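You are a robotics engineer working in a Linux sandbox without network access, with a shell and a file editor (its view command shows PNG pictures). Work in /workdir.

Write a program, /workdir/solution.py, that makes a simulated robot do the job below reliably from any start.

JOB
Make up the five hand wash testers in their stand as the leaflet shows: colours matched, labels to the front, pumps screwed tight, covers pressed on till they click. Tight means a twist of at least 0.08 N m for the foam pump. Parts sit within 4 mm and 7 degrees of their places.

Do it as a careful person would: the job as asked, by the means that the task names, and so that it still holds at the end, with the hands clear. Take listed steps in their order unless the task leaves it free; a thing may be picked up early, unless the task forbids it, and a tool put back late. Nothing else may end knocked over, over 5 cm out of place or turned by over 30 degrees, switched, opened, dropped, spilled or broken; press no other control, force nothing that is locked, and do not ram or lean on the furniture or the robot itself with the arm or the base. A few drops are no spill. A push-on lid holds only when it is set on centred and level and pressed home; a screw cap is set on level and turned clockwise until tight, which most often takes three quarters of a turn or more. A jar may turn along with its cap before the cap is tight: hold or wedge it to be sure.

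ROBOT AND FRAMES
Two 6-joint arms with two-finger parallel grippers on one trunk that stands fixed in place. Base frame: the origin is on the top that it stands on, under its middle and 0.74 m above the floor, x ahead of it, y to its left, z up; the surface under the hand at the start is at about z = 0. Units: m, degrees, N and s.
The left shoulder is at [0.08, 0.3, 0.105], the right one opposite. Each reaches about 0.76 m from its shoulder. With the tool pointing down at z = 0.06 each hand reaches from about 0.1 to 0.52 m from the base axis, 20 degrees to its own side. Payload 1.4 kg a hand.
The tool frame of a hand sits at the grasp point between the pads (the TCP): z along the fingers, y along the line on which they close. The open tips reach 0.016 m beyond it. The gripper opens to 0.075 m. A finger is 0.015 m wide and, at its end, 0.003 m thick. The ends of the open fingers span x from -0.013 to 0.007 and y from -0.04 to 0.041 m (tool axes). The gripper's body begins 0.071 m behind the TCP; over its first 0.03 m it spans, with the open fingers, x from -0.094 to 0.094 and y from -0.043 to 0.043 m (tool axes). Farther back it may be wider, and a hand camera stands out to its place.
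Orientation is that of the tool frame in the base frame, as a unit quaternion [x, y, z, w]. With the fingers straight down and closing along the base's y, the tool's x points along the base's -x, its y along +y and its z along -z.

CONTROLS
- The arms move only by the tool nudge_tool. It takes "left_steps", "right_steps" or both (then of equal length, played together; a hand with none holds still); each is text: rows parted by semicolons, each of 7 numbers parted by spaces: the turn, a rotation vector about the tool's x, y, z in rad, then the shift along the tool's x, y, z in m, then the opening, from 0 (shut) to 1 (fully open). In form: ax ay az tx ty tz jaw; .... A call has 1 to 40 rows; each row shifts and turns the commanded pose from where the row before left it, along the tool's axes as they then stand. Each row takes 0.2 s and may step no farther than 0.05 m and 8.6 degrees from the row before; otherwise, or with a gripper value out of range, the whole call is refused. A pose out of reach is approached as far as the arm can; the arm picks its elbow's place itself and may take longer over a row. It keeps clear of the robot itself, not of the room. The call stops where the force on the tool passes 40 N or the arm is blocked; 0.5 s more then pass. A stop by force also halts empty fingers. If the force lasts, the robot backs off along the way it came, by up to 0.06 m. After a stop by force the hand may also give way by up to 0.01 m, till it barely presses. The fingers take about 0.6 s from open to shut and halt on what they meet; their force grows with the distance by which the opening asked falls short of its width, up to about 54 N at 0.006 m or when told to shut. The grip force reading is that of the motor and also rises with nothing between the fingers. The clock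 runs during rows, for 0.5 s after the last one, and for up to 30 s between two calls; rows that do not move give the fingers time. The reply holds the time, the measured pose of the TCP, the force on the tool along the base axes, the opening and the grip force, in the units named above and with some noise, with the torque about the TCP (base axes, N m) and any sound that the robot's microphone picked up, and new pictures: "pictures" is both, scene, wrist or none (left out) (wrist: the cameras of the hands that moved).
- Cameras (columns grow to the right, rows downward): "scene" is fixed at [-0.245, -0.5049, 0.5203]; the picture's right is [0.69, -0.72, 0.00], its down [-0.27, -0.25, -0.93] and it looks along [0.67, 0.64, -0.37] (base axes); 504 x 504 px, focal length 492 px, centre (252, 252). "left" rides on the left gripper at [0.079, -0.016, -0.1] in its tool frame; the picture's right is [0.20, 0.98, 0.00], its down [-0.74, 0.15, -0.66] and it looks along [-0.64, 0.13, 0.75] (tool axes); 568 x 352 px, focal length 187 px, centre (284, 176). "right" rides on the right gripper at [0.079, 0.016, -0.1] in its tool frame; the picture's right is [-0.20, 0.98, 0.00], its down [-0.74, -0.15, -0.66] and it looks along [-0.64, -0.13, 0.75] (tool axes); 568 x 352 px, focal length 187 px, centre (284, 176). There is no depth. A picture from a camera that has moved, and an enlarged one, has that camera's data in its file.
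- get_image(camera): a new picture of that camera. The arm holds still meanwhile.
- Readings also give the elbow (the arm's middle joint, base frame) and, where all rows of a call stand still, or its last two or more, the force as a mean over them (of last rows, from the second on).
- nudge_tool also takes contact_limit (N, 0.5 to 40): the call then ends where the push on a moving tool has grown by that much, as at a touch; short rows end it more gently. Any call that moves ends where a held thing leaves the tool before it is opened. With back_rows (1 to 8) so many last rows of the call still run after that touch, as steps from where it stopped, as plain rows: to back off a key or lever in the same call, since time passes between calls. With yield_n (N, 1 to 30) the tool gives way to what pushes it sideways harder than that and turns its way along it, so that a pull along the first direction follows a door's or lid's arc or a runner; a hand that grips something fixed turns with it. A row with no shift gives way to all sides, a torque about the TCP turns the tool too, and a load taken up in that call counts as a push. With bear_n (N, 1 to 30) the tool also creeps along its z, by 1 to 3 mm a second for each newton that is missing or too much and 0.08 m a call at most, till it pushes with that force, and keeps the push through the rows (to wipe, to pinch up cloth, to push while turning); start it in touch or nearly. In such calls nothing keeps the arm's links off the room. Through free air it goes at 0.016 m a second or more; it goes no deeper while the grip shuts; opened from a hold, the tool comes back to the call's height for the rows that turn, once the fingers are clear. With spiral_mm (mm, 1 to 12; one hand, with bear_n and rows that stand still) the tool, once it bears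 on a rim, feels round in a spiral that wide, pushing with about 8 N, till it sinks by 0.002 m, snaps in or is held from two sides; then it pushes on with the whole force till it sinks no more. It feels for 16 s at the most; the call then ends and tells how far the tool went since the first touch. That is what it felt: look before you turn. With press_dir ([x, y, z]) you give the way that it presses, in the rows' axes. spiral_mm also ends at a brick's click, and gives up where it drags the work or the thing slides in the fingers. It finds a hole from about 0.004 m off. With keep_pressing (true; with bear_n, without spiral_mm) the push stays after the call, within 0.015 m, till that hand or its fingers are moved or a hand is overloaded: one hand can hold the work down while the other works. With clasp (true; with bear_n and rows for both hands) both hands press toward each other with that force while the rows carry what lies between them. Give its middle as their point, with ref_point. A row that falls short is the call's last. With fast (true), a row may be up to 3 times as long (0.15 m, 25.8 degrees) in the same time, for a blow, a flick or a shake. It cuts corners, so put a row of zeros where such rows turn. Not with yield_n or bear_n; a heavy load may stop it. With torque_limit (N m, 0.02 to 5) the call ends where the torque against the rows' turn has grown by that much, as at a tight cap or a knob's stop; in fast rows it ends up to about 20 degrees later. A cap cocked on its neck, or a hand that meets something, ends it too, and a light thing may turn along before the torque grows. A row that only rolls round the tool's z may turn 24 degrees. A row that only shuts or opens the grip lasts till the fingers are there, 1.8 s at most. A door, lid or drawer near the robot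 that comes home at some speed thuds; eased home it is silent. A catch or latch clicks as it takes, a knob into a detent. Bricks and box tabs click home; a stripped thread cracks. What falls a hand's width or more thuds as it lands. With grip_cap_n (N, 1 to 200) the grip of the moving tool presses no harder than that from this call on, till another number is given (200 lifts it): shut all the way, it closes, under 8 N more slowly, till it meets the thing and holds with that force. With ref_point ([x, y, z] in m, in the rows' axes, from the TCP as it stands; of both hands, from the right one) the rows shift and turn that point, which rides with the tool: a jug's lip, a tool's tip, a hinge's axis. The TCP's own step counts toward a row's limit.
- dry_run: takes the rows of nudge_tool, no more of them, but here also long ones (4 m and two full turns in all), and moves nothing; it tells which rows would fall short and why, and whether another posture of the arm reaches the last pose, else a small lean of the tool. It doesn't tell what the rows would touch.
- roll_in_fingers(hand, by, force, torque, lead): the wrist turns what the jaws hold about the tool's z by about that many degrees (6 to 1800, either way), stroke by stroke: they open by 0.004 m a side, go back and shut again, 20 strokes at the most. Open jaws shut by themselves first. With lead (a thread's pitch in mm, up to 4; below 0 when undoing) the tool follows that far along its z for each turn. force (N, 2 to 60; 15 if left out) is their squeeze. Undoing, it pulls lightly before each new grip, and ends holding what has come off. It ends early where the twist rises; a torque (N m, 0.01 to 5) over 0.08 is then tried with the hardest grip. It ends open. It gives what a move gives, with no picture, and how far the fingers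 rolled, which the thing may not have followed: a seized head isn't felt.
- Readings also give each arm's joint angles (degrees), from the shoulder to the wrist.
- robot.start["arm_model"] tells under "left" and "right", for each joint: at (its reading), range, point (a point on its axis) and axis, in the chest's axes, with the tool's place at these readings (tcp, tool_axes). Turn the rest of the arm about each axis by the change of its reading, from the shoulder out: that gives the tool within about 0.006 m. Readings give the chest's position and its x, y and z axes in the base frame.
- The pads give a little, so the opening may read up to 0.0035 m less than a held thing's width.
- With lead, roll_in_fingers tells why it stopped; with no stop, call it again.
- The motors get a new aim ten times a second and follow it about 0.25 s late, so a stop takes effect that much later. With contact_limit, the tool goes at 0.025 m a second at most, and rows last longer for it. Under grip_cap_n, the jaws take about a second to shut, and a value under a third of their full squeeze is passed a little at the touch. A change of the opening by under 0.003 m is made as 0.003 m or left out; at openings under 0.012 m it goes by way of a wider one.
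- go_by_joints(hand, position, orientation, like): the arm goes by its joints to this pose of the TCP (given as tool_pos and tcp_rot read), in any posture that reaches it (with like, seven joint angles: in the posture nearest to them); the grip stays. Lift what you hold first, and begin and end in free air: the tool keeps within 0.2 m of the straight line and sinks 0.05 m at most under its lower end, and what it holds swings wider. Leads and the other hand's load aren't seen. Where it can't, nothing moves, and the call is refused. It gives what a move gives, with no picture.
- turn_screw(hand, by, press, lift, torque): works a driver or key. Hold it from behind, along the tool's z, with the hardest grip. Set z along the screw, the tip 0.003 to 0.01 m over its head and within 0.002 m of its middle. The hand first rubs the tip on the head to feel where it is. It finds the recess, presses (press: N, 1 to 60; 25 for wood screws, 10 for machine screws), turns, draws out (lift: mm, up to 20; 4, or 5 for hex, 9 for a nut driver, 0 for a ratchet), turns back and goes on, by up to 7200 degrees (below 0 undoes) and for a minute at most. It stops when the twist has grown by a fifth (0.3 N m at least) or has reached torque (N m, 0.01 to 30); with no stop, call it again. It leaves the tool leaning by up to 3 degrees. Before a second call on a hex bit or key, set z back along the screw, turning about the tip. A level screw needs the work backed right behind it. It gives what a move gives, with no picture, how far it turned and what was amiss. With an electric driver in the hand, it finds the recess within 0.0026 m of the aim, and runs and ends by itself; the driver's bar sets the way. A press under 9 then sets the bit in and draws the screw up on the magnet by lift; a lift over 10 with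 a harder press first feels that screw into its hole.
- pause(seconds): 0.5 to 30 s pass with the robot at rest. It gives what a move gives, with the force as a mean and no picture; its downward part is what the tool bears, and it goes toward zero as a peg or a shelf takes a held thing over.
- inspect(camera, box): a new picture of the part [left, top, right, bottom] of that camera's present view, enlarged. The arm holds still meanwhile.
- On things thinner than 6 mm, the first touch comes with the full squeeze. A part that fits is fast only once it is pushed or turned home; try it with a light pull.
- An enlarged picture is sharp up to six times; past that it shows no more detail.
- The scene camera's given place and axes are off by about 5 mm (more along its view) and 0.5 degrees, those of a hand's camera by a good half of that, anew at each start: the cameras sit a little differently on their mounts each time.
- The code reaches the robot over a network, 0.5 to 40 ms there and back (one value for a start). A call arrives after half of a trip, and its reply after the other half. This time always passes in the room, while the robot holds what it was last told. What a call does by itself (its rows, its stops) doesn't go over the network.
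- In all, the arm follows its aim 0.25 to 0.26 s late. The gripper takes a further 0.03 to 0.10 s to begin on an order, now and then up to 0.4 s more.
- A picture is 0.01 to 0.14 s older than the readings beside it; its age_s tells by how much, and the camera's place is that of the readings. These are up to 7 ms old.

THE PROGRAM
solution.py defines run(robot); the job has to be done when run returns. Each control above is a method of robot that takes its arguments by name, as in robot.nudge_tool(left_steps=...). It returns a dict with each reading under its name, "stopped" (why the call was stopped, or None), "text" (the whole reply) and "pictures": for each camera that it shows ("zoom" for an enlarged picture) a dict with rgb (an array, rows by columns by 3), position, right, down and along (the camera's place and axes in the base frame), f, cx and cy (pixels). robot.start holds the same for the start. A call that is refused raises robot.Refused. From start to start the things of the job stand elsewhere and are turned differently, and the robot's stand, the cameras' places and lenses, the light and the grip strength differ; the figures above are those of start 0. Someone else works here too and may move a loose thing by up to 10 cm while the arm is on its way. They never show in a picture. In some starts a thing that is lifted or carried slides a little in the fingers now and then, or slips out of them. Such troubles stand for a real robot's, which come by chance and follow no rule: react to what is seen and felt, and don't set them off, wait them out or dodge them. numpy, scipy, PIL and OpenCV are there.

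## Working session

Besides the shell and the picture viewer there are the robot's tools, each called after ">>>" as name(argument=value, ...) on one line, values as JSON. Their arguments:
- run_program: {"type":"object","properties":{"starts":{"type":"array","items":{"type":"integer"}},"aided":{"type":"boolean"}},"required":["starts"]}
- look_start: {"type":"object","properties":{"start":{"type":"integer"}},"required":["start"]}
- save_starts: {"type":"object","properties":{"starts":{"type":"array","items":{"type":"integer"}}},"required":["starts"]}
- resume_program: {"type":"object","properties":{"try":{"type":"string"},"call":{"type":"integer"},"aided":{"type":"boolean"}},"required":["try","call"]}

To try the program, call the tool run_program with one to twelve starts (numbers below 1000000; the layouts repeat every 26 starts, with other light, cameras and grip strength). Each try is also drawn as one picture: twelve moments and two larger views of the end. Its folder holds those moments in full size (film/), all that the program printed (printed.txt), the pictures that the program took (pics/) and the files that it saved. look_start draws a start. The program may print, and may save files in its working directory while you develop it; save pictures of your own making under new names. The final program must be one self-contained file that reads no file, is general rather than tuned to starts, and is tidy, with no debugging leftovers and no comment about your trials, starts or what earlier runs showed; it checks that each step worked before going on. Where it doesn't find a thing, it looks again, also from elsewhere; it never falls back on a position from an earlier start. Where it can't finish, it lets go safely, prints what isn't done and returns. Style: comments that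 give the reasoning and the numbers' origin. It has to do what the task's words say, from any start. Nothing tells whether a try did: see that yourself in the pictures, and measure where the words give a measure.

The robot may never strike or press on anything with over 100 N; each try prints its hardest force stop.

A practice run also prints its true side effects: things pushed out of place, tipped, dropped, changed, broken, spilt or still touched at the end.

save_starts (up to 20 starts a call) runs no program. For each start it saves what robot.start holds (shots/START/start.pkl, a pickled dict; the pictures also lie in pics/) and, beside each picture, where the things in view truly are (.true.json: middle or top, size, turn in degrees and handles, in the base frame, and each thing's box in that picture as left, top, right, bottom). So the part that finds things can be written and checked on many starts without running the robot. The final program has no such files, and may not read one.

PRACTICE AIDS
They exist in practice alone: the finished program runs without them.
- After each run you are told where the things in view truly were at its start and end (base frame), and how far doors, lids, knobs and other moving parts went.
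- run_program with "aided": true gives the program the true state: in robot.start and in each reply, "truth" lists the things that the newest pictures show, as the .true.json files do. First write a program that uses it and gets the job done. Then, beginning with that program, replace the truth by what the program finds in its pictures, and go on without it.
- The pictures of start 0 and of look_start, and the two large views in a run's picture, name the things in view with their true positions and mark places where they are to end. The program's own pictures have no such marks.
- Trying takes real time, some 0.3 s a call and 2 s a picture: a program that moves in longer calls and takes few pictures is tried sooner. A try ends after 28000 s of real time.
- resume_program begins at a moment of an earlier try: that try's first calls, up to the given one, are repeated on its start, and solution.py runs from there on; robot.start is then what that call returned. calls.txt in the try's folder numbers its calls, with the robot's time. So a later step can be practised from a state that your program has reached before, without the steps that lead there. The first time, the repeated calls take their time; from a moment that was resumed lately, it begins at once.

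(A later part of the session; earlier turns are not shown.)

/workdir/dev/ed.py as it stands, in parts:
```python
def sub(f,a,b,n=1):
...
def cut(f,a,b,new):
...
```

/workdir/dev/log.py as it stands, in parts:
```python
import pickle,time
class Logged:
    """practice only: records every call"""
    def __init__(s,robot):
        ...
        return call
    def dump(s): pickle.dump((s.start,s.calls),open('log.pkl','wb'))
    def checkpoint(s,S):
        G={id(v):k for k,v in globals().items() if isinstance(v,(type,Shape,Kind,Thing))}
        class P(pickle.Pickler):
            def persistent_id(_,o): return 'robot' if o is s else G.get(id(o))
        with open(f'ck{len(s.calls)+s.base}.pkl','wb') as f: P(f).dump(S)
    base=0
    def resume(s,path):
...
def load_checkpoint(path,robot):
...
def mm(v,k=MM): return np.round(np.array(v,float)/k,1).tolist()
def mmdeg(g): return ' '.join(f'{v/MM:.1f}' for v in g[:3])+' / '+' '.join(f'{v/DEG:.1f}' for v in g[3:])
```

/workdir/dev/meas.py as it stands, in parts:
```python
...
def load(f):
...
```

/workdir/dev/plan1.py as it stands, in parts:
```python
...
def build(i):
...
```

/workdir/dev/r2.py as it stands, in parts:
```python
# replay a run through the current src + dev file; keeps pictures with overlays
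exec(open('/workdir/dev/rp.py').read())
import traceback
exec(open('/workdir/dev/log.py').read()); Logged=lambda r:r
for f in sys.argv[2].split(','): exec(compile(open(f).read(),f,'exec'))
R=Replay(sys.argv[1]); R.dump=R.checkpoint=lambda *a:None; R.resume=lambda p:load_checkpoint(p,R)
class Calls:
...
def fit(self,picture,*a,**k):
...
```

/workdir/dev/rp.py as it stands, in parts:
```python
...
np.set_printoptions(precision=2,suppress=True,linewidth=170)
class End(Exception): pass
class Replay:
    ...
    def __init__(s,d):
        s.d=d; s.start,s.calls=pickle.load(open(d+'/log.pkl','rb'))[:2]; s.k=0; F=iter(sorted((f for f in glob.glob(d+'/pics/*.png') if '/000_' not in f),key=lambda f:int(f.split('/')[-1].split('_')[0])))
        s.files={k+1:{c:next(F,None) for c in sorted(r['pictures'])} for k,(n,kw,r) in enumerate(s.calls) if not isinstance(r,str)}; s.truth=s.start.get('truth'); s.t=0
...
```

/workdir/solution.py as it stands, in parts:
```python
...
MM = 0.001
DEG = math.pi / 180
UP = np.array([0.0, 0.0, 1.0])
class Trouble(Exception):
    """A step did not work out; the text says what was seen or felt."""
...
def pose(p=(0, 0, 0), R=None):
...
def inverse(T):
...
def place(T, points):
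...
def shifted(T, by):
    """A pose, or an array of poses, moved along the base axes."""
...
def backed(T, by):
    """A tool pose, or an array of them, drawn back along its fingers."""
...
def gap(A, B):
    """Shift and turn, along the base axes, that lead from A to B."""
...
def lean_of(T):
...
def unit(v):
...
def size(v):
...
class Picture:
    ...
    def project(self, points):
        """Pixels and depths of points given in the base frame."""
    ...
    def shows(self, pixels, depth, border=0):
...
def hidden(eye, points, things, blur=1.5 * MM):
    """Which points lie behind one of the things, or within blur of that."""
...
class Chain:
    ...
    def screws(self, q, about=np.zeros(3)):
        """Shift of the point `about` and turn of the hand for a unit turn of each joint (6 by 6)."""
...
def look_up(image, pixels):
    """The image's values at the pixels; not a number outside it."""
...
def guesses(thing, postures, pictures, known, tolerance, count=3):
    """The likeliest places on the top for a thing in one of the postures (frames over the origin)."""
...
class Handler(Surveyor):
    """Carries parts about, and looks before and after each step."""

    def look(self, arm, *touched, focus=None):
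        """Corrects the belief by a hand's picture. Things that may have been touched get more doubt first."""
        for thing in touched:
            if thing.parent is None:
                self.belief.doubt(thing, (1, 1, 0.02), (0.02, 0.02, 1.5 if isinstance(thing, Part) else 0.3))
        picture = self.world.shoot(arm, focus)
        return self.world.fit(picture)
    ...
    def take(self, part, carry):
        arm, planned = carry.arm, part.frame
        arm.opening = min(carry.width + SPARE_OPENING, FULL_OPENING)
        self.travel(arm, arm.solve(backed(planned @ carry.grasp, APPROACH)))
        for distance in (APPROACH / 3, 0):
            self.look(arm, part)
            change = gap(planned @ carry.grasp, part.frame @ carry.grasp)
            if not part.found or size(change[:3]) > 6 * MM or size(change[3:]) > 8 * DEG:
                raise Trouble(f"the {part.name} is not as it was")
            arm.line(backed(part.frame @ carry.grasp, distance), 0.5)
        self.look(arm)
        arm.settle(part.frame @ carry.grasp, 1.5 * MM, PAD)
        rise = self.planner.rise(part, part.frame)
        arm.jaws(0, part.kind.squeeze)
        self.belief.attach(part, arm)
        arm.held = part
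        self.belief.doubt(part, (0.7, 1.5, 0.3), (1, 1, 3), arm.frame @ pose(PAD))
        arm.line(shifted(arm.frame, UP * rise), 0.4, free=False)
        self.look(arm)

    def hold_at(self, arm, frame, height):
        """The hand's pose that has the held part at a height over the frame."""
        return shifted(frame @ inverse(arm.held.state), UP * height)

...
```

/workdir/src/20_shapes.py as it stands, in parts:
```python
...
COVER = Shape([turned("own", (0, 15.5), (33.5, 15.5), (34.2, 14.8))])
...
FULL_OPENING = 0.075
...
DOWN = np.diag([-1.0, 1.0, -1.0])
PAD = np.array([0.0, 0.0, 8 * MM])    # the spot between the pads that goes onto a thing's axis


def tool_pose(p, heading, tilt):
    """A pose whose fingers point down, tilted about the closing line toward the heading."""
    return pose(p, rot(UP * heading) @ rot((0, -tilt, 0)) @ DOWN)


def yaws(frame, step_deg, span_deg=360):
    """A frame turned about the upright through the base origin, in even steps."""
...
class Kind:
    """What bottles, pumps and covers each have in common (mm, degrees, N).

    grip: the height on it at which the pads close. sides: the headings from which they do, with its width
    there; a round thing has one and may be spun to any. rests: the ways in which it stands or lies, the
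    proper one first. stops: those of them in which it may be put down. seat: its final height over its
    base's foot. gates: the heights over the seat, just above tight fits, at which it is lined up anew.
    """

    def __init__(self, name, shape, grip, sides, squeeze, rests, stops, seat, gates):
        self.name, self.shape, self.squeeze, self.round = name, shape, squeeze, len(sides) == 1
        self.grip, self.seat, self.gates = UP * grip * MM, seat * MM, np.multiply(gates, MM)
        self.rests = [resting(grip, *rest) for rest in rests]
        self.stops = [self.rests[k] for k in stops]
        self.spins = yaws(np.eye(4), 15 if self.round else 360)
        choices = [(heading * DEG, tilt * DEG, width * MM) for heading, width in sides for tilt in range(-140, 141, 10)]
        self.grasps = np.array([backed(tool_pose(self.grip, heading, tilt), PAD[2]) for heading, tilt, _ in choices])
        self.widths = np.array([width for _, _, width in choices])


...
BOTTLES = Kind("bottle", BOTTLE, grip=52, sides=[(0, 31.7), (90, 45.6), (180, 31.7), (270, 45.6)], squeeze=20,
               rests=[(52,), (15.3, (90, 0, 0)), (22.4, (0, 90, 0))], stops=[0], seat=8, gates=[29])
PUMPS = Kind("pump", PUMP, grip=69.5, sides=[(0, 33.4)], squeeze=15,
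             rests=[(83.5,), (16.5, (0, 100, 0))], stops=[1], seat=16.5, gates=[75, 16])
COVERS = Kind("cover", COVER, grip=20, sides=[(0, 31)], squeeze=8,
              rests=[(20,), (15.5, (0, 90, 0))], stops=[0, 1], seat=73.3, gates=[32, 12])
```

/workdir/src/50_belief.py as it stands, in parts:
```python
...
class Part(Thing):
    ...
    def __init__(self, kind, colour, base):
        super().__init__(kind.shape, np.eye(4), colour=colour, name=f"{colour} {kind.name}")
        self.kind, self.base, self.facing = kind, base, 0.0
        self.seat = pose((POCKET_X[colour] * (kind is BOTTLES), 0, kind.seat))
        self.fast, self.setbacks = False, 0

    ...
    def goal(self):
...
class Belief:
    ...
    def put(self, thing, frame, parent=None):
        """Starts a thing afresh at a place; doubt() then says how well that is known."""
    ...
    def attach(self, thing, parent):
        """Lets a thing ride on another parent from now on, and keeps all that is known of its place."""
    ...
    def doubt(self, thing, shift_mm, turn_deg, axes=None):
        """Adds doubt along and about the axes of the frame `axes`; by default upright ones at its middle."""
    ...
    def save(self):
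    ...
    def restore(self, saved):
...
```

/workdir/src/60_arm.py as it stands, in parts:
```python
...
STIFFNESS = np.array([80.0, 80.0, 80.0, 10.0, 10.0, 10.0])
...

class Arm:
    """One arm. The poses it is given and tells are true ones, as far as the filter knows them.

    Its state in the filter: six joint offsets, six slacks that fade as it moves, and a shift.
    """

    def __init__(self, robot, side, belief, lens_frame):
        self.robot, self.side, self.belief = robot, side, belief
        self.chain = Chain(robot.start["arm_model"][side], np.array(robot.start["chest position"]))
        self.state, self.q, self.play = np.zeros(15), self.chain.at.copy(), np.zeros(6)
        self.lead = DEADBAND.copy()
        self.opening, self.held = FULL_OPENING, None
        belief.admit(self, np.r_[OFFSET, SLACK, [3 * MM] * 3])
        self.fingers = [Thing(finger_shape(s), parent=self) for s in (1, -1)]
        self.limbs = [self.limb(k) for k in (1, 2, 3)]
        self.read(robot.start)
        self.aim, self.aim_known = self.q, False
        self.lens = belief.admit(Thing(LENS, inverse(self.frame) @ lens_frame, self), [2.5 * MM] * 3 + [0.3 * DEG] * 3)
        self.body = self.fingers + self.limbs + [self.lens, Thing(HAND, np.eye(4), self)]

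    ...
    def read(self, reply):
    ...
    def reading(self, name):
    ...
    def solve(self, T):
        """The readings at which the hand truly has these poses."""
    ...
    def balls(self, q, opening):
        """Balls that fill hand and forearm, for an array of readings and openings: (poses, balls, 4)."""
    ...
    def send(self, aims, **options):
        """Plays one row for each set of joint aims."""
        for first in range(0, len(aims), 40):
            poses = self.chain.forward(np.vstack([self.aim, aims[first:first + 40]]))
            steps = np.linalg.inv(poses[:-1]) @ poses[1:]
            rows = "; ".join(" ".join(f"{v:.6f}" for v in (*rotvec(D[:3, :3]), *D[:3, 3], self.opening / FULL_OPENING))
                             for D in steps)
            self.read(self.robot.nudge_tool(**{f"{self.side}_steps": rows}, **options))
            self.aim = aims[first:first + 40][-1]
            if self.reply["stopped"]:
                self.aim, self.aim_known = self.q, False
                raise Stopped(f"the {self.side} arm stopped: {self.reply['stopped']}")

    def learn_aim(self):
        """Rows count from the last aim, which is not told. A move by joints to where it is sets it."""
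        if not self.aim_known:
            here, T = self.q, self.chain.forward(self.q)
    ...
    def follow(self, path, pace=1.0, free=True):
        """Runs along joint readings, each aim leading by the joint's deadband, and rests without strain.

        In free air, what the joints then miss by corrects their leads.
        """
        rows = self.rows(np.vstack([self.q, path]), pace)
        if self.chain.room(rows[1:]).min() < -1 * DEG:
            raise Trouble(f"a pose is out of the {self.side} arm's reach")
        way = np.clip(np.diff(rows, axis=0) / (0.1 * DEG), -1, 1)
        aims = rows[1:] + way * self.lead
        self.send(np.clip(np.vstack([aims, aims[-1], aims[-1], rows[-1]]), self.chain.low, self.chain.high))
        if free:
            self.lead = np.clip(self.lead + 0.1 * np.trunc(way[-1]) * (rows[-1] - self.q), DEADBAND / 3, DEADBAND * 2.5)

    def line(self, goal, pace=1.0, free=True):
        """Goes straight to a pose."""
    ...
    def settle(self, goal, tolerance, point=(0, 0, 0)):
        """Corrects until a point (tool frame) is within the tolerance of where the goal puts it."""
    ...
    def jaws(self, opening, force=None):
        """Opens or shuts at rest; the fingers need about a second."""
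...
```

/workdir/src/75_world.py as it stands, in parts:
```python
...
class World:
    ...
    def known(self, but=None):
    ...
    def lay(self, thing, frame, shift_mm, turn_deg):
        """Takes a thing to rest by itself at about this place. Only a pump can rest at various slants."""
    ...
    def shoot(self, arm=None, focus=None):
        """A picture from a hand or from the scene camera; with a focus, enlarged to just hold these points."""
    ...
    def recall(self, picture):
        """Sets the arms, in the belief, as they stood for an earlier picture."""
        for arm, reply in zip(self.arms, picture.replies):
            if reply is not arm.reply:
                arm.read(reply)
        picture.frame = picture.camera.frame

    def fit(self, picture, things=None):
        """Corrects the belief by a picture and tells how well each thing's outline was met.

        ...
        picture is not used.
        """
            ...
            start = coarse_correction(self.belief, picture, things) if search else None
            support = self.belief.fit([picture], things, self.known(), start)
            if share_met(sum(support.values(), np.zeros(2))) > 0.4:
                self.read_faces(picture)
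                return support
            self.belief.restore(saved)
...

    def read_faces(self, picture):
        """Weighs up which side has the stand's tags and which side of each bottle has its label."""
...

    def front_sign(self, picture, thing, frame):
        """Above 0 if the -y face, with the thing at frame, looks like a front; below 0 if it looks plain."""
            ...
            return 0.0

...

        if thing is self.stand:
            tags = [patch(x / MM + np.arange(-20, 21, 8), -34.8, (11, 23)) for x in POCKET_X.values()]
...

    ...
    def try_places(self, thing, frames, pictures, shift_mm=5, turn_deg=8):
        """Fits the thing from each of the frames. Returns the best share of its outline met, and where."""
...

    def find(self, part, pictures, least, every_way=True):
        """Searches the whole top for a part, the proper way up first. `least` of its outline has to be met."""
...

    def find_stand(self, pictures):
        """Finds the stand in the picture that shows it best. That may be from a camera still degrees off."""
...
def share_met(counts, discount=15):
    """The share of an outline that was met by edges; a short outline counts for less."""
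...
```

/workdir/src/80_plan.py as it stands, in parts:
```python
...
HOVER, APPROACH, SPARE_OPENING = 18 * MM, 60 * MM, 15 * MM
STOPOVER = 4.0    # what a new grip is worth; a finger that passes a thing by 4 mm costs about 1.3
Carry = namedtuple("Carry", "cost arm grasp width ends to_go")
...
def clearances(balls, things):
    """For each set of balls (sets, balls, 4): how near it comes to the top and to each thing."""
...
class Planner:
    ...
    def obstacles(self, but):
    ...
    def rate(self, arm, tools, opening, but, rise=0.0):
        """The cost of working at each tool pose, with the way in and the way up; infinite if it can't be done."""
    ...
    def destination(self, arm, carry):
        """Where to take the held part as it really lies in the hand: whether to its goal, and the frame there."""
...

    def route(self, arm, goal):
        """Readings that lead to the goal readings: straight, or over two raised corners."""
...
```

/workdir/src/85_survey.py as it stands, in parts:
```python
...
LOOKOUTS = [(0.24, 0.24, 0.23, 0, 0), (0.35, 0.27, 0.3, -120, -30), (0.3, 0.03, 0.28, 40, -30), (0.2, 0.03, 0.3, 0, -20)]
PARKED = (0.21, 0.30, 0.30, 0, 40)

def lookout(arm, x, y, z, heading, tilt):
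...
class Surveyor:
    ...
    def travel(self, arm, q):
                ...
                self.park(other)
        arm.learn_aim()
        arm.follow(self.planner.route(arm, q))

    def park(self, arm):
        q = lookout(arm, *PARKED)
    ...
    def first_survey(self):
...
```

View /workdir/dev/m.png

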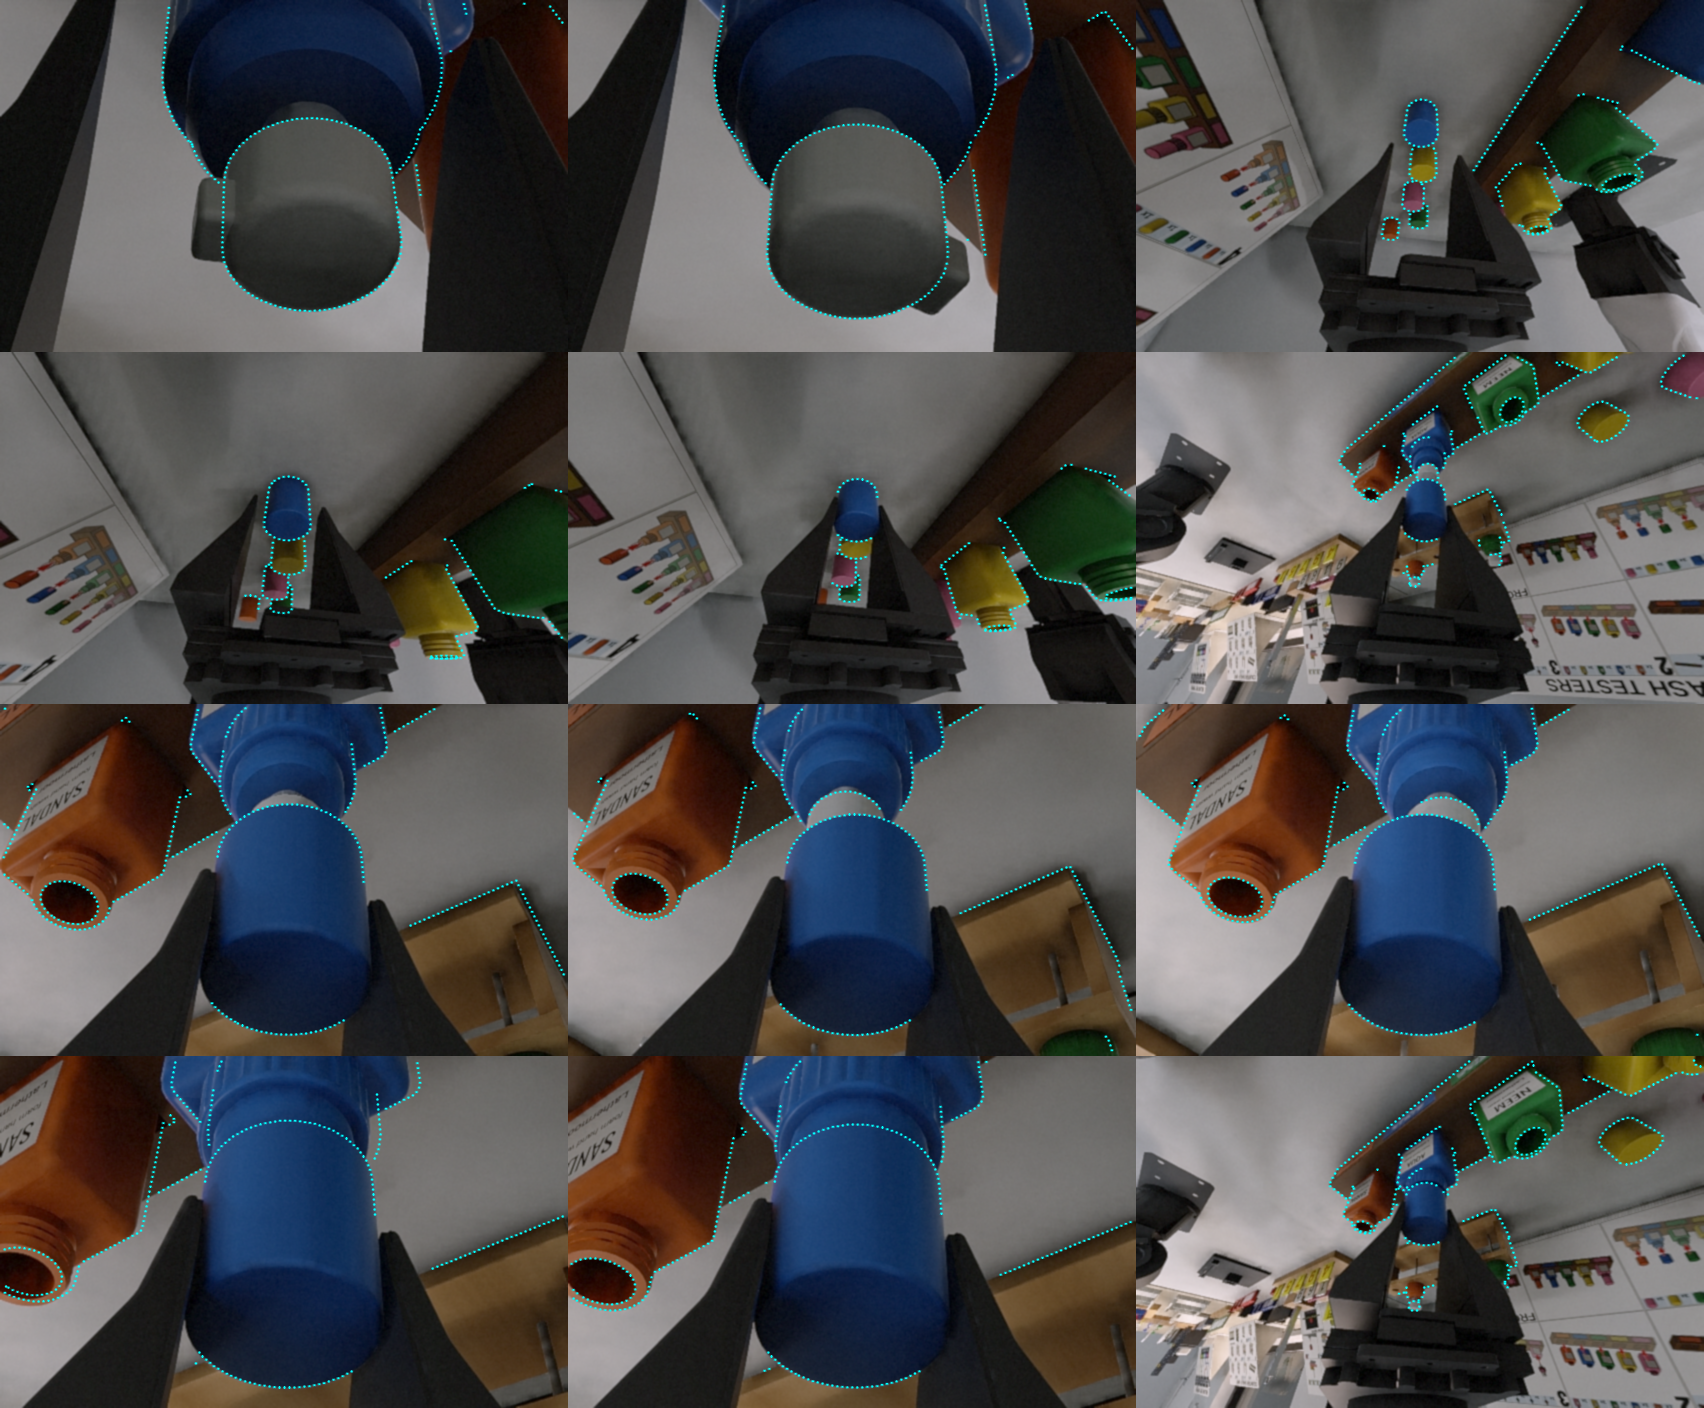

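```bash
cd /workdir && python3 - <<'E'
import sys; sys.path.insert(0,'/workdir/dev')
from ed import *
# shapes
sub('20_shapes.py',"base's foot. gates: the heights over the seat, just above tight fits, at which it is lined up anew.","base's foot. gates: the heights over the seat at which it is checked on the way in, with the sideways\n    error allowed there, which is small just above a tight fit.")
sub('20_shapes.py','gates=[29]','gates=[(30, 0.8), (14, 4), (0, 4)]')
sub('20_shapes.py','gates=[75, 16]','gates=[(76, 2.5), (16, 0.8), (9, 5)]')
sub('20_shapes.py','seat=73.3, gates=[32, 12]','seat=74.4, gates=[(32, 1.2), (12, 1), (1, 4)]')
# arm
sub('60_arm.py','''class Arm:''','''class Slipped(Trouble):
    """The fingers have closed on nothing."""


class Arm:''')
sub('60_arm.py','self.opening, self.held = FULL_OPENING, None','self.opening, self.held, self.sounds = FULL_OPENING, None, ""')
sub('60_arm.py','''            self.aim = aims[first:first + 40][-1]
            if self.reply["stopped"]:
                self.aim, self.aim_known = self.q, False
''','''            self.aim = aims[first:first + 40][-1]
            self.sounds += "".join(line for line in self.reply["text"].splitlines() if line.startswith("heard"))
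            if self.reply["stopped"]:
                self.aim, self.aim_known = self.q, False
            if self.held and self.width < 6 * MM:
                raise Slipped(f"the {self.held.name} has slipped out")
            if self.reply["stopped"]:
''')
sub('60_arm.py','''        rows = self.rows(np.vstack([self.q, path]), pace)
''','''        self.learn_aim()
        rows = self.rows(np.vstack([self.q, path]), pace)
''')
sub('60_arm.py','''        if free:
''','''        if free and len(rows) < 4:
''')
sub('60_arm.py','In free air, what the joints then miss by corrects their leads.','What the joints miss by after a short move in free air corrects their leads.')
# world
cut('75_world.py','    def find(self','    def find_stand','''    def best_place(self, part, pictures, every_way=True):
        """Searches the whole top for a part, the proper way up first."""
        best = (0.0, None)
        for k, rest in enumerate(part.kind.rests):
            if k == 0 or (every_way and best[0] < 0.7):
                postures = yaws(rest, 15) if k else rest[None] if part.kind.round else yaws(rest, 20, 180)
                frames = guesses(part, postures, pictures, self.known(but=part), 5 * MM)
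                best = max(best, self.try_places(part, frames, pictures), key=lambda pair: pair[0])
        return best

    def find(self, part, pictures, least, every_way=True):
        """Takes the best place for a part, if at least that share of its outline is met there."""
        share, frame = self.best_place(part, pictures, every_way)
        if share > least:
            self.lay(part, frame, 2.5, 4)
            part.facing = 0.0

    def vacant(self, part, picture):
        """Whether the picture has a clear view of the part's place, and none of its paint is there."""
        body = next(s for s in part.shape.solids if s.look == "own")
        points = place(part.frame, body.centre + 0.7 * (body.coarse - body.centre))
        paint = self.paint_at(picture, points, part.colour, but=part)
        return len(paint) > 0.7 * len(points) and paint.mean() < 0.15

    def follow_up(self, picture, support, wanted):
        """Looks anew for loose parts that are not where they were; more readily for the wanted one."""
        for part in self.parts:
            if part.found and part.parent is None:
                share = share_met(support[part], 5)
                gone = share < 0.3 and self.vacant(part, picture)
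                if gone or (part is wanted and share < 0.55):
                    still = [picture.still()]
                    better, frame = max(self.try_places(part, [part.frame], still, 5, 10), self.best_place(part, still),
                                        key=lambda pair: pair[0])
                    if better > max(0.45, share + 0.1):
                        self.lay(part, frame, 3, 5)
                        part.facing = 0.0
                        self.fit(picture, [part])
                    elif gone or (share < 0.25 and support[part][0] > 10):
                        part.found = False

''')
cut('75_world.py','    def front_sign','        if thing is self.stand:','''    def paint_at(self, picture, points, look, but):
        """The paint's share at those of the points that are in view."""
        pixels, depth = picture.project(points)
        free = picture.shows(pixels, depth) & ~hidden(picture.frame[:3, 3], points, self.known(but) + picture.screens)
        return look_up(picture.share(look), pixels[free])

    def front_sign(self, picture, thing, frame):
        """Above 0 if the -y face, with the thing at frame, looks like a front; below 0 if it looks plain."""
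        to_eye = picture.frame[:3, 3] - place(frame, thing.shape.middle + (0, thing.shape.low[1], 0))
        if unit(to_eye) @ frame[:3, 1] > -0.2:
            return 0.0

        def seen(points, look):
            return self.paint_at(picture, place(frame, points), look, but=thing)

''')
sub('75_world.py','''        picture.frame = picture.camera.frame
        return {thing: counts * (1, 0) for thing, counts in support.items()}''','''        picture.frame = picture.camera.frame
        return {thing: np.zeros(2) for thing in things}''')
sub('75_world.py','''            support = self.belief.fit([picture], things, self.known(), start)
            if share_met(sum(support.values(), np.zeros(2))) > 0.4:
                self.read_faces(picture)
''','''            support = self.belief.fit([picture], things, self.known(), start)
            if share_met(sum(support.values(), np.zeros(2))) > 0.4:
                self.read_faces(picture)
''')
# planner
sub('80_plan.py','''    def route(''','''    def sweep(self, pump):
        """The arm, and the hand's poses in the pump's frame, for the best long clockwise stroke."""
        kind, best = pump.kind, (np.inf, None, None)
        grasps = kind.spins[:, None] @ kind.grasps
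        for arm in self.world.arms:
            worst = cost = self.rate(arm, pump.goal @ grasps, SCREW_OPENING, [pump])
            for steps in range(1, 12):
                worst = np.maximum(worst, np.roll(cost, -steps, 0))
                s, g = np.unravel_index(worst.argmin(), worst.shape)
                stroke = grasps[(s + np.arange(steps, -1, -1)) % len(grasps), g]
                best = min(best, (worst.min() + 25 / steps, arm, stroke), key=lambda triple: triple[0])
        if best[1] is None:
            raise Trouble(f"no hand can turn the {pump.name}")
        return best[1:]

    def push(self, cover):
        """The arm, and the hand's pose in the cover's frame, that has the fingertips on its top."""
        tips = np.array([tool_pose(UP * COVER.high[2], 0, tilt * DEG) @ pose(-TIPS) for tilt in range(-30, 31, 10)])
        tips = (cover.kind.spins[:, None] @ tips).reshape(-1, 4, 4)
        cost = np.array([self.rate(arm, cover.goal @ tips, PRESS_OPENING, [cover]) for arm in self.world.arms])
        if np.isinf(cost.min()):
            raise Trouble(f"no hand can press the {cover.name}")
        a, k = np.unravel_index(cost.argmin(), cost.shape)
        return self.world.arms[a], tips[k]

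    def route(''')
sub('80_plan.py','STOPOVER =','SCREW_OPENING, PRESS_OPENING = 44 * MM, 12 * MM\nSTOPOVER =')
sub('20_shapes.py','''

def tool_pose''','''TIPS = np.array([1.0, 0.0, 16.0]) * MM    # the middle of the fingers' ends


def tool_pose''')
sub('20_shapes.py',"thing's axis\nTIPS","thing's axis\nTIPS")
sub('85_survey.py','        arm.learn_aim()\n        arm.follow(self.planner.route(arm, q))\n\n    def park','        arm.follow(self.planner.route(arm, q))\n\n    def park')
sub('85_survey.py','            arm.learn_aim()\n','',0)
open('/workdir/src/85_survey.py','a').write('''
    def look_round(self, near=None):
        """Looks from one place after another, the nearest first, until nothing is missing."""
        world, stills = self.world, []
        views = [(arm, lookout(arm, *view)) for view in LOOKOUTS + MORE_LOOKOUTS for arm in self.arms]
        if near is not None:
            views.sort(key=lambda view: (view[0].side == "left") != (near[1] > 0))
        for arm, q in views:
            missing = [part for part in world.parts if not part.found and not part.given_up]
            if not missing:
                return
            self.travel(arm, q)
            picture = world.shoot(arm)
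            world.fit(picture)
            stills.append(picture.still())
            for part in missing:
                if len(stills) > 1:
                    world.find(part, stills, 0.55 - 0.012 * len(stills))
        for part in world.parts:
            part.given_up |= not part.found
''')
sub('85_survey.py','PARKED =','MORE_LOOKOUTS = [(0.38, 0.3, 0.22, 0, 20), (0.2, 0.3, 0.25, 90, -30), (0.36, 0.08, 0.24, -90, -10), (0.3, 0.2, 0.28, -150, -10)]\nPARKED =')
sub('50_belief.py','self.fast, self.setbacks = False, 0','self.fast, self.given_up, self.turns = False, False, 0')
E
cat > src/90_handle.py <<'E'
# ---------------------------------------------------------------- taking and putting

class Handler(Surveyor):
    """Carries parts about, and looks before and after each step."""

    def look(self, arm, wanted=None, close=None):
        """Corrects the belief by a hand's picture, enlarged round the part `close` if that is given."""
        world, belief = self.world, self.belief
        # Any touch can shift the stand a little.
        belief.doubt(world.stand, (0.4, 0.4, 0.01), (0.01, 0.01, 0.15))
        if wanted and wanted.parent is None:
            belief.doubt(wanted, (1, 1, 0.02), (0.02, 0.02, 1.5))
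        focus = np.vstack([place(T, close.shape.corners) for T in (close.frame, close.goal)]) if close else None
        picture = world.shoot(arm, focus)
        support = self.fit_held(arm, picture) if arm.held else world.fit(picture)
        if not close:
            world.follow_up(picture, support, wanted)
        return support

    def fit_held(self, arm, picture):
        """A held part can slide along the pads and swing between them: it has, if that fits clearly better."""
        part, saved, best = arm.held, self.belief.save(), (-1, None, None)
        for amount, discount in ((0.3, 1), (2, 0.95), (6, 0.9)):
            self.belief.doubt(part, np.array([1, 0.2, 1]) * amount, np.array([0.3, 2, 0.3]) * amount, arm.frame @ pose(PAD))
            support = self.world.fit(picture)
            best = max(best, (discount * share_met(support[part]), self.belief.save(), support), key=lambda triple: triple[0])
            self.belief.restore(saved)
            if best[0] > 0.8:
                break
        self.belief.restore(best[1])
        picture.frame = arm.lens.frame
        return best[2]

    def take(self, part, carry):
        arm, planned = carry.arm, part.frame
        arm.opening = min(carry.width + SPARE_OPENING, FULL_OPENING)
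        self.travel(arm, arm.solve(backed(planned @ carry.grasp, APPROACH)))
        for distance in (APPROACH / 3, 0):
            self.look(arm, part)
            change = gap(planned @ carry.grasp, part.frame @ carry.grasp)
            if not part.found or size(change[:3]) > 6 * MM or size(change[3:]) > 8 * DEG:
                raise Trouble(f"the {part.name} is not as it was")
            arm.line(backed(part.frame @ carry.grasp, distance), 0.5)
        self.look(arm)
        arm.settle(part.frame @ carry.grasp, 1.5 * MM, PAD)
        rise = self.planner.rise(part, part.frame)
        arm.jaws(0, part.kind.squeeze)
        if abs(arm.width - carry.width) > 4 * MM:
            part.found = False
            raise Trouble(f"the fingers did not close on the {part.name}")
        self.belief.attach(part, arm)
        arm.held = part
        self.belief.doubt(part, (0.7, 1.5, 0.3), (1, 1, 3), arm.frame @ pose(PAD))
        arm.line(shifted(arm.frame, UP * rise), 0.4, free=False)
        self.look(arm)

    def hold_at(self, arm, frame, height):
        """The hand's pose that has the held part at a height over the frame."""
        return shifted(frame @ inverse(arm.held.state), UP * height)

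    def deliver(self, arm, carry):
        """Takes the held part to its seat, or to a stopover on the way there."""
        part = arm.held
        home, frame = self.planner.destination(arm, carry)
        spin = inverse(part.goal) @ frame
        self.travel(arm, arm.solve(self.hold_at(arm, frame, self.planner.rise(part, frame))))
        self.look(arm)
        if home:
            self.insert(arm, spin)
        else:
            arm.line(self.hold_at(arm, frame, 0), 0.3, free=False)
            self.let_go(arm, None)
            self.world.lay(part, frame, 2, 4)
            self.look(arm, part)

    def insert(self, arm, spin):
        part = arm.held
        for _ in range(4):
            if all(self.pass_gate(arm, spin, *gate) for gate in part.kind.gates):
                self.let_go(arm, part.base)
                self.measure(arm, part, part.state[2, 3] - part.seat[2, 3])
                return
            arm.line(shifted(arm.frame, UP * (part.kind.gates[0, 0] + 5 * MM - gap(part.goal, part.frame)[2])), 0.3, free=False)
        raise Trouble(f"the {part.name} does not go in")

    def pass_gate(self, arm, spin, height, tolerance):
        """Lines the held part up at a height over its seat. False if it is caught higher up."""
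        part = arm.held
        for _ in range(7):
            arm.line(self.hold_at(arm, part.goal @ spin, height), 0.25, free=height == part.kind.gates[0, 0])
            self.look(arm, close=part if tolerance < 3 * MM else None)
            miss = gap(part.goal @ spin, part.frame)
            if miss[2] > height + 4.5 * MM:
                return False
            if size(miss[:2]) + 0.02 * size(miss[3:]) < tolerance:
                break
        return True

    def let_go(self, arm, parent):
        part, arm.held = arm.held, None
        self.belief.attach(part, parent)
        arm.jaws(min(arm.width + SPARE_OPENING, FULL_OPENING))
        arm.line(backed(arm.frame, APPROACH), 0.5, free=False)

    def measure(self, arm, part, guess):
        """How high over its seat a part is, by a wide and a close look; None if it is not seen there."""
        self.belief.put(part, shifted(part.goal, UP * guess), part.base)
        self.belief.doubt(part, (0.6, 0.6, 3), (1, 1, 1.5 * (not part.kind.round)))
        share = max(share_met(self.look(arm, close=close)[part]) for close in (None, part))
        return gap(part.goal, part.frame)[2] if share > 0.3 else None
E
cat > src/95_job.py <<'E'
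# ---------------------------------------------------------------- the job

class Job(Handler):

    def screw(self, pump):
        """Turns the pump clockwise, stroke by stroke, until the pads slip on its collar."""
        arm, stroke = self.planner.sweep(pump)
        height, squeeze, twists = min(gap(pump.goal, pump.frame)[2], THREAD), 20, []

        def poses():
            return shifted(pump.goal @ stroke, UP * np.clip(height, 0, THREAD))

        arm.opening = SCREW_OPENING
        self.travel(arm, arm.solve(backed(poses()[0], APPROACH)))
        self.look(arm)
        arm.line(poses()[0], 0.5)
        self.look(arm)
        for _ in range(4 + 100 // len(stroke)):
            arm.settle(poses()[0], 1.5 * MM, PAD)
            arm.jaws(0, squeeze)
            arm.follow(arm.solve(poses()[1:4 if twists and twists[-1] > TIGHT else None]), free=False)
            twists.append(arm.reading("ft_torque")[2])
            arm.jaws(SCREW_OPENING)
            height = self.measure(arm, pump, height)
            if height is None:
                pump.found = False
                raise Trouble(f"the {pump.name} is not on its bottle")
            if len(twists) > 1 and min(twists[-2:]) > TIGHT and height < 2 * MM:
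                pump.fast = True
                break
            arm.follow(arm.solve(poses()[2 if len(twists) > 1 and twists[-2] > TIGHT else -2::-1]))
        arm.line(backed(arm.frame, APPROACH), 0.5)

    def press(self, cover):
        """Presses on the cover's top, harder step by step, until it is heard to click."""
        arm, tips = self.planner.push(cover)
        arm.opening = PRESS_OPENING
        self.travel(arm, arm.solve(backed(cover.goal @ tips, APPROACH / 2)))
        self.look(arm)
        arm.line(shifted(cover.goal @ tips, UP * 8 * MM), 0.4)
        self.look(arm)
        arm.settle(shifted(cover.goal @ tips, UP * 8 * MM), 1.2 * MM, TIPS)
        touch = arm.solve(shifted(cover.goal @ tips, UP * 2 * MM))
        per_newton = -arm.chain.screws(arm.angles, place(arm.frame, TIPS) - arm.shift)[2] / STIFFNESS
        arm.sounds = ""
        for force in range(5, 41, 5):
            aim = touch + force * per_newton
            arm.send(np.array([(arm.aim + aim) / 2, aim, aim, aim]))
            if "snap" in arm.sounds:
                cover.fast = True
                break
        arm.send(np.linspace(arm.aim, touch, 4)[1:])
        arm.line(backed(arm.frame, APPROACH / 2), 0.5, free=False)

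    def advance(self, parts):
        """Does the next step for one of the parts: fastens one that is on its base, or moves the easiest."""
        for part in parts:
            if part.placed:
                part.turns += 1
                return self.screw(part) if part.kind is PUMPS else self.press(part)
        carry, part = min(((self.planner.carry(part), part) for part in parts), key=lambda pair: pair[0].cost + pair[1].turns)
        part.turns += 1
        if np.isinf(carry.cost):
            raise Trouble(f"no hand can bring the {part.name} to its place")
        self.take(part, carry)
        self.deliver(carry.arm, carry)

    def recover(self):
        for arm in self.arms:
            if arm.held and arm.width < 6 * MM:
                part, arm.held = arm.held, None
                self.belief.attach(part, None)
                part.found = False
            if arm.held:
                raise Trouble("still holding")
            if arm.frame[2, 3] < 0.17:
                arm.jaws(max(arm.opening, min(arm.width + SPARE_OPENING, FULL_OPENING)))
                if self.planner.hemmed_in(arm):
                    arm.line(backed(arm.frame, APPROACH), 0.4, free=False)

    def done(self, part):
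        return part.placed and (part.fast or part.kind is BOTTLES)

    def work_through(self, parts):
        while True:
            try:
                lost = [part for part in self.world.parts if not part.found and not part.given_up]
                if lost:
                    self.look_round(lost[0].frame[:3, 3])
                waiting = [part for part in parts if part.found and not self.done(part) and part.turns < 8
                           and (part.kind is BOTTLES or self.done(part.base))]
                if not waiting:
                    return
                self.advance(waiting)
            except Trouble as trouble:
                print(trouble)
                self.recover()

    def run(self):
        world = self.world
        self.first_survey()
        for parts in (world.bottles, world.pumps, world.covers):
            self.work_through(parts)
        for arm in self.arms:
            self.park(arm)
        print("not done:", [part.name for part in world.parts if not self.done(part)])


THREAD, TIGHT = 6 * MM, 0.13
E
python3 - <<'E'
import sys; sys.path.insert(0,'/workdir/dev')
from ed import *
sub('80_plan.py','''    def route(''','''    def hemmed_in(self, arm):
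        return clearances(arm.balls(arm.q[None], arm.width), self.obstacles([])).min() < 15 * MM

    def route(''')
E
cat > dev/full.py <<'E'
import traceback
NM={'bottle':'tester bottle','pump':'foam pump','cover':'pump cover'}
def instrument(robot,trace):
    def note(*a): trace.append(f'{robot.t:5.0f}s c{robot.n()} '+' '.join(map(str,a)))
    def tr(part):
        T=[t for t in (robot.truth or []) if t['name']==NM[part.kind.name]]
        if not T: return ''
        c=place(part.frame,part.shape.middle); t=min(T,key=lambda t:size(np.array(t['centre'])-c)); return f"true-est {mm(t['centre']-c)} z{t['centre'][2]} yaw{t['yaw']} tilt{t['tilt']}"
    def wrap_(cls,name,before=None,after=None):
        f=getattr(cls,name)
        def g(s,*a,**k):
            if before: before(s,*a,**k)
            try: r=f(s,*a,**k)
            except Trouble as e:
                if not hasattr(e,'told'): e.told=1; note('!!',name,e)
                raise
            if after: after(s,r,*a,**k)
            return r
        setattr(cls,name,g)
    def tilt(T): return round(math.degrees(math.acos(min(1,-T[2,2]))))
    wrap_(Job,'advance',before=lambda s,parts: robot.checkpoint(s))
    wrap_(Handler,'take',lambda s,p,c: note('TAKE',p.name,c.arm.side,f'cost {c.cost:.1f} tilt {tilt(p.frame@c.grasp)} lean {lean_of(p.frame)/DEG:.0f} facing {p.facing:.1f}',mm(p.frame[:3,3]),tr(p)),
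          lambda s,r,p,c: note('  held',mm(c.arm.width),mmdeg(gap(inverse(c.grasp)@pose(p.kind.grip),p.state@pose(p.kind.grip))),tr(p)))
    wrap_(Planner,'destination',after=lambda s,r,arm,c: note('  to','home' if r[0] else ('stopover',mm(r[1][:3,3]),round(lean_of(r[1])/DEG)),'tilt',tilt(r[1]@inverse(arm.held.state))))
    def gate0(s,arm,*a): robot.mark=robot.n()
    wrap_(Handler,'pass_gate',gate0,lambda s,r,arm,spin,h,tol: note('  gate',mm(h),'OK' if r else 'CAUGHT','n',(robot.n()-robot.mark)//2,mmdeg(gap(arm.held.goal@spin,arm.held.frame)),tr(arm.held)))
    wrap_(Handler,'measure',after=lambda s,r,arm,p,g: note('  measure',p.name,r if r is None else mm(r),'twist',getattr(robot,'twist',None),tr(p)))
    wrap_(Job,'screw',lambda s,p: note('SCREW',p.name),lambda s,r,p: note('  fast',p.fast))
    wrap_(Job,'press',lambda s,p: note('PRESS',p.name),lambda s,r,p: note('  fast',p.fast,'force',robot.peak))
    wrap_(Surveyor,'look_round',lambda s,*a: note('LOOK ROUND',[p.name for p in s.world.things if not p.found]))
    wrap_(World,'lay',lambda s,t,*a: None)
    def fu0(s,pic,sup,w): robot.was={p:(p.found,p.frame) for p in s.parts}
    def fu1(s,r,pic,sup,w):
        for p,(f,T) in robot.was.items():
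            if f!=p.found or size(gap(T,p.frame)[:3])>2*MM: note('  MOVED',p.name,p.found,mmdeg(gap(T,p.frame)),sup.get(p),tr(p))
    wrap_(World,'follow_up',fu0,fu1)
    wrap_(World,'turn_about',lambda s,t: robot.n()>24 and note('  FLIP',t.name))
    def sent(s,r,aims,**k):
        if s.opening==0: robot.twist=s.reading('ft_torque')[2]
        if s.opening==PRESS_OPENING and s.reading('contact_force')[2]>3: robot.peak=s.reading('contact_force')[2]
        h=[l for l in s.reply['text'].splitlines() if l.startswith('heard')]
        if h: note('  ',h)
    robot.peak=0; wrap_(Arm,'send',after=sent)
    robot.moves=[]
    def f0(s,path,pace=1.0,free=True): robot.f=(s.side,s.q.copy(),np.array(path[-1]),s.lead.copy(),free,pace,bool(s.held))
    wrap_(Arm,'follow',f0,lambda s,r,*a,**k: robot.moves.append(robot.f+(s.q.copy(),)))
    return note
def run(robot):
    robot=Logged(robot); trace=[]; note=instrument(robot,trace); t0=time.process_time()
    try:
        if RESUME: J=robot.resume(RESUME); J.first_survey=lambda:None
        else: J=Job(robot)
        try: J.run()
        finally: J.__dict__.pop('first_survey',None)
    except Exception:
        trace.append(traceback.format_exc()); print(traceback.format_exc(limit=-2)[-500:])
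    finally:
        robot.dump(); robot.save('trace.txt','\n'.join(trace).encode()+b'\n'); robot.save('moves.pkl',pickle.dumps(robot.moves)); robot.trace=trace; print('cpu %.0f'%(time.process_time()-t0))
E
python3 - <<'E'
import sys; sys.path.insert(0,'/workdir/dev')
from ed import *
sub('/workdir/dev/log.py','    base=0\n','    base=0\n    def n(s): return len(s.calls)+s.base\n    def save(s,name,data): open(name,"wb").write(data)\n')
sub('/workdir/dev/log.py',"P(f).dump(S)","fs=S.__dict__.pop('first_survey',None); P(f).dump(S)")
sub('/workdir/dev/log.py',"pickle.dump((s.start,s.calls),","pickle.dump((s.start,s.calls,RESUME),")
sub('/workdir/dev/log.py',"import pickle,time\n","import pickle,time\nRESUME=None\n")
open('/workdir/dev/build.py','w').write('''# python3 dev/build.py [extra files...] [path/ckN.pkl]: src/*.py (+ dev files for practice) -> solution.py
import glob,sys,os
parts=[open(f).read().strip('\\n') if f.endswith('.py') else f'RESUME={os.path.abspath(f)!r}' for f in sorted(glob.glob('/workdir/src/*.py'))+sys.argv[1:]]
open('/workdir/solution.py','w').write('\\n\\n\\n'.join(parts)+'\\n')
''')
sub('/workdir/dev/r2.py',"R.dump=R.checkpoint=lambda *a:None; R.resume=lambda p:load_checkpoint(p,R)","R.dump=R.checkpoint=R.save=lambda *a:None; RESUME=R.resumed; R.base=int(RESUME.split('/ck')[-1][:-4]) if RESUME else 0; R.n=lambda:R.k+R.base; R.resume=lambda p:load_checkpoint(p,R)")
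sub('/workdir/dev/rp.py',"s.start,s.calls=pickle.load(open(d+'/log.pkl','rb'))[:2];","s.start,s.calls,s.resumed=(pickle.load(open(d+'/log.pkl','rb'))+(None,))[:3];")
sub('/workdir/dev/rp.py',"class End(Exception)","class End(BaseException)")
E
python3 dev/build.py dev/log.py dev/full.py && python3 -c "import ast;ast.parse(open('solution.py').read())"
```

```text
(no output)
```

>>> run_program(starts=[15,22], aided=true)

```text
start 15: the program ran to its end; ended at 750 s after 421 calls; force stops 0; side effects: none; picture: runs/021_start15/film.png
truly, at the start (base frame, m): tester stand middle [0.223, 0.166, 0.017], turned -92.0 degrees; tester bottle middle [0.311, 0.064, 0.044], turned 136.0 degrees; tester bottle middle [0.416, 0.389, 0.044], turned -28.0 degrees; tester bottle middle [0.352, 0.15, 0.044], turned -6.0 degrees; tester bottle middle [0.406, 0.295, 0.044], turned 118.0 degrees; tester bottle middle [0.172, 0.417, 0.044], turned 89.0 degrees; foam pump middle [0.406, 0.036, 0.065], turned -91.0 degrees; pump cover middle [0.335, 0.332, 0.017], turned 85.0 degrees; foam pump middle [0.383, -0.178, 0.018], turned -155.0 degrees; pump cover middle [0.335, 0.258, 0.017], turned -37.0 degrees; foam pump middle [0.407, 0.086, 0.065], turned 9.0 degrees; pump cover middle [0.317, 0.39, 0.017], turned 82.0 degrees; foam pump middle [0.405, -0.014, 0.065], turned 59.0 degrees; pump cover middle [0.347, 0.203, 0.017], turned 96.0 degrees; foam pump middle [0.404, -0.064, 0.065], turned 109.0 degrees; pump cover middle [0.361, 0.459, 0.017], turned -173.0 degrees
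truly, at the end (base frame, m): tester stand middle [0.223, 0.166, 0.017], turned -92.0 degrees; tester bottle middle [0.228, 0.319, 0.052], turned -92.0 degrees; tester bottle middle [0.225, 0.243, 0.052], turned -93.0 degrees; tester bottle middle [0.223, 0.167, 0.052], turned -94.0 degrees; tester bottle middle [0.22, 0.09, 0.052], turned -94.0 degrees; tester bottle middle [0.219, 0.015, 0.052], turned -93.0 degrees; foam pump middle [0.405, 0.036, 0.065], turned -91.0 degrees; pump cover middle [0.335, 0.332, 0.017], turned 85.0 degrees; foam pump middle [0.383, -0.178, 0.018], turned -155.0 degrees; foam pump middle [0.223, 0.167, 0.075], turned 8.0 degrees; pump cover middle [0.317, 0.39, 0.017], turned 82.0 degrees; foam pump middle [0.22, 0.09, 0.075], turned 37.0 degrees; foam pump middle [0.219, 0.015, 0.075], turned 154.0 degrees; pump cover middle [0.361, 0.459, 0.017], turned -173.0 degrees; pump holder middle [0.404, -0.014, 0.036], turned -1.0 degrees; figure four tile middle [0.31, -0.235, 0.032], turned -91.0 degrees
the left arm stopped: stopped in row 24 (left hand): the held thing left the tool; the commanded pose is now the measured one
Traceback (most recent call last):
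Refused: row 1 steps farther than a row can; nothing moved

cpu 77

start 22: the program ran to its end; ended at 946 s after 525 calls; force stops 0; side effects: none; picture: runs/021_start22/film.png
truly, at the start (base frame, m): tester stand middle [0.202, 0.044, 0.017], turned -80.0 degrees; tester bottle middle [0.41, 0.151, 0.044], turned -102.0 degrees; tester bottle middle [0.479, 0.378, 0.044], turned -34.0 degrees; tester bottle middle [0.314, -0.019, 0.044], turned -49.0 degrees; tester bottle middle [0.4, 0.332, 0.044], turned -34.0 degrees; tester bottle middle [0.406, 0.23, 0.044], turned -135.0 degrees; foam pump middle [0.414, -0.036, 0.065], turned -88.0 degrees; pump cover middle [0.277, 0.29, 0.017], turned 117.0 degrees; foam pump middle [0.418, -0.186, 0.065], turned -38.0 degrees; pump cover middle [0.301, 0.17, 0.017], turned 93.0 degrees; foam pump middle [0.413, 0.014, 0.065], turned 12.0 degrees; pump cover middle [0.332, 0.225, 0.017], turned 107.0 degrees; foam pump middle [0.416, -0.086, 0.065], turned 62.0 degrees; pump cover middle [0.341, 0.094, 0.017], turned -140.0 degrees; foam pump middle [0.417, -0.136, 0.065], turned 112.0 degrees; pump cover middle [0.237, 0.392, 0.017], turned 100.0 degrees
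truly, at the end (base frame, m): tester stand middle [0.201, 0.044, 0.017], turned -80.0 degrees; tester bottle middle [0.176, 0.193, 0.052], turned -82.0 degrees; tester bottle middle [0.189, 0.119, 0.052], turned -81.0 degrees; tester bottle middle [0.201, 0.044, 0.052], turned -82.0 degrees; tester bottle middle [0.214, -0.031, 0.052], turned -82.0 degrees; tester bottle middle [0.227, -0.107, 0.052], turned -82.0 degrees; foam pump middle [0.176, 0.193, 0.075], turned -75.0 degrees; foam pump middle [0.418, -0.186, 0.065], turned -38.0 degrees; pump cover middle [0.301, 0.17, 0.017], turned 93.0 degrees; foam pump middle [0.201, 0.044, 0.075], turned -175.0 degrees; pump cover middle [0.332, 0.225, 0.017], turned 107.0 degrees; foam pump middle [0.214, -0.031, 0.075], turned 119.0 degrees; pump cover middle [0.341, 0.094, 0.017], turned -140.0 degrees; foam pump middle [0.227, -0.107, 0.075], turned 122.0 degrees; pump cover middle [0.237, 0.392, 0.017], turned 100.0 degrees; figure four tile middle [0.31, -0.328, 0.032], turned -90.0 degrees
Traceback (most recent call last):
Refused: row 1 steps farther than a row can; nothing moved

cpu 91
```

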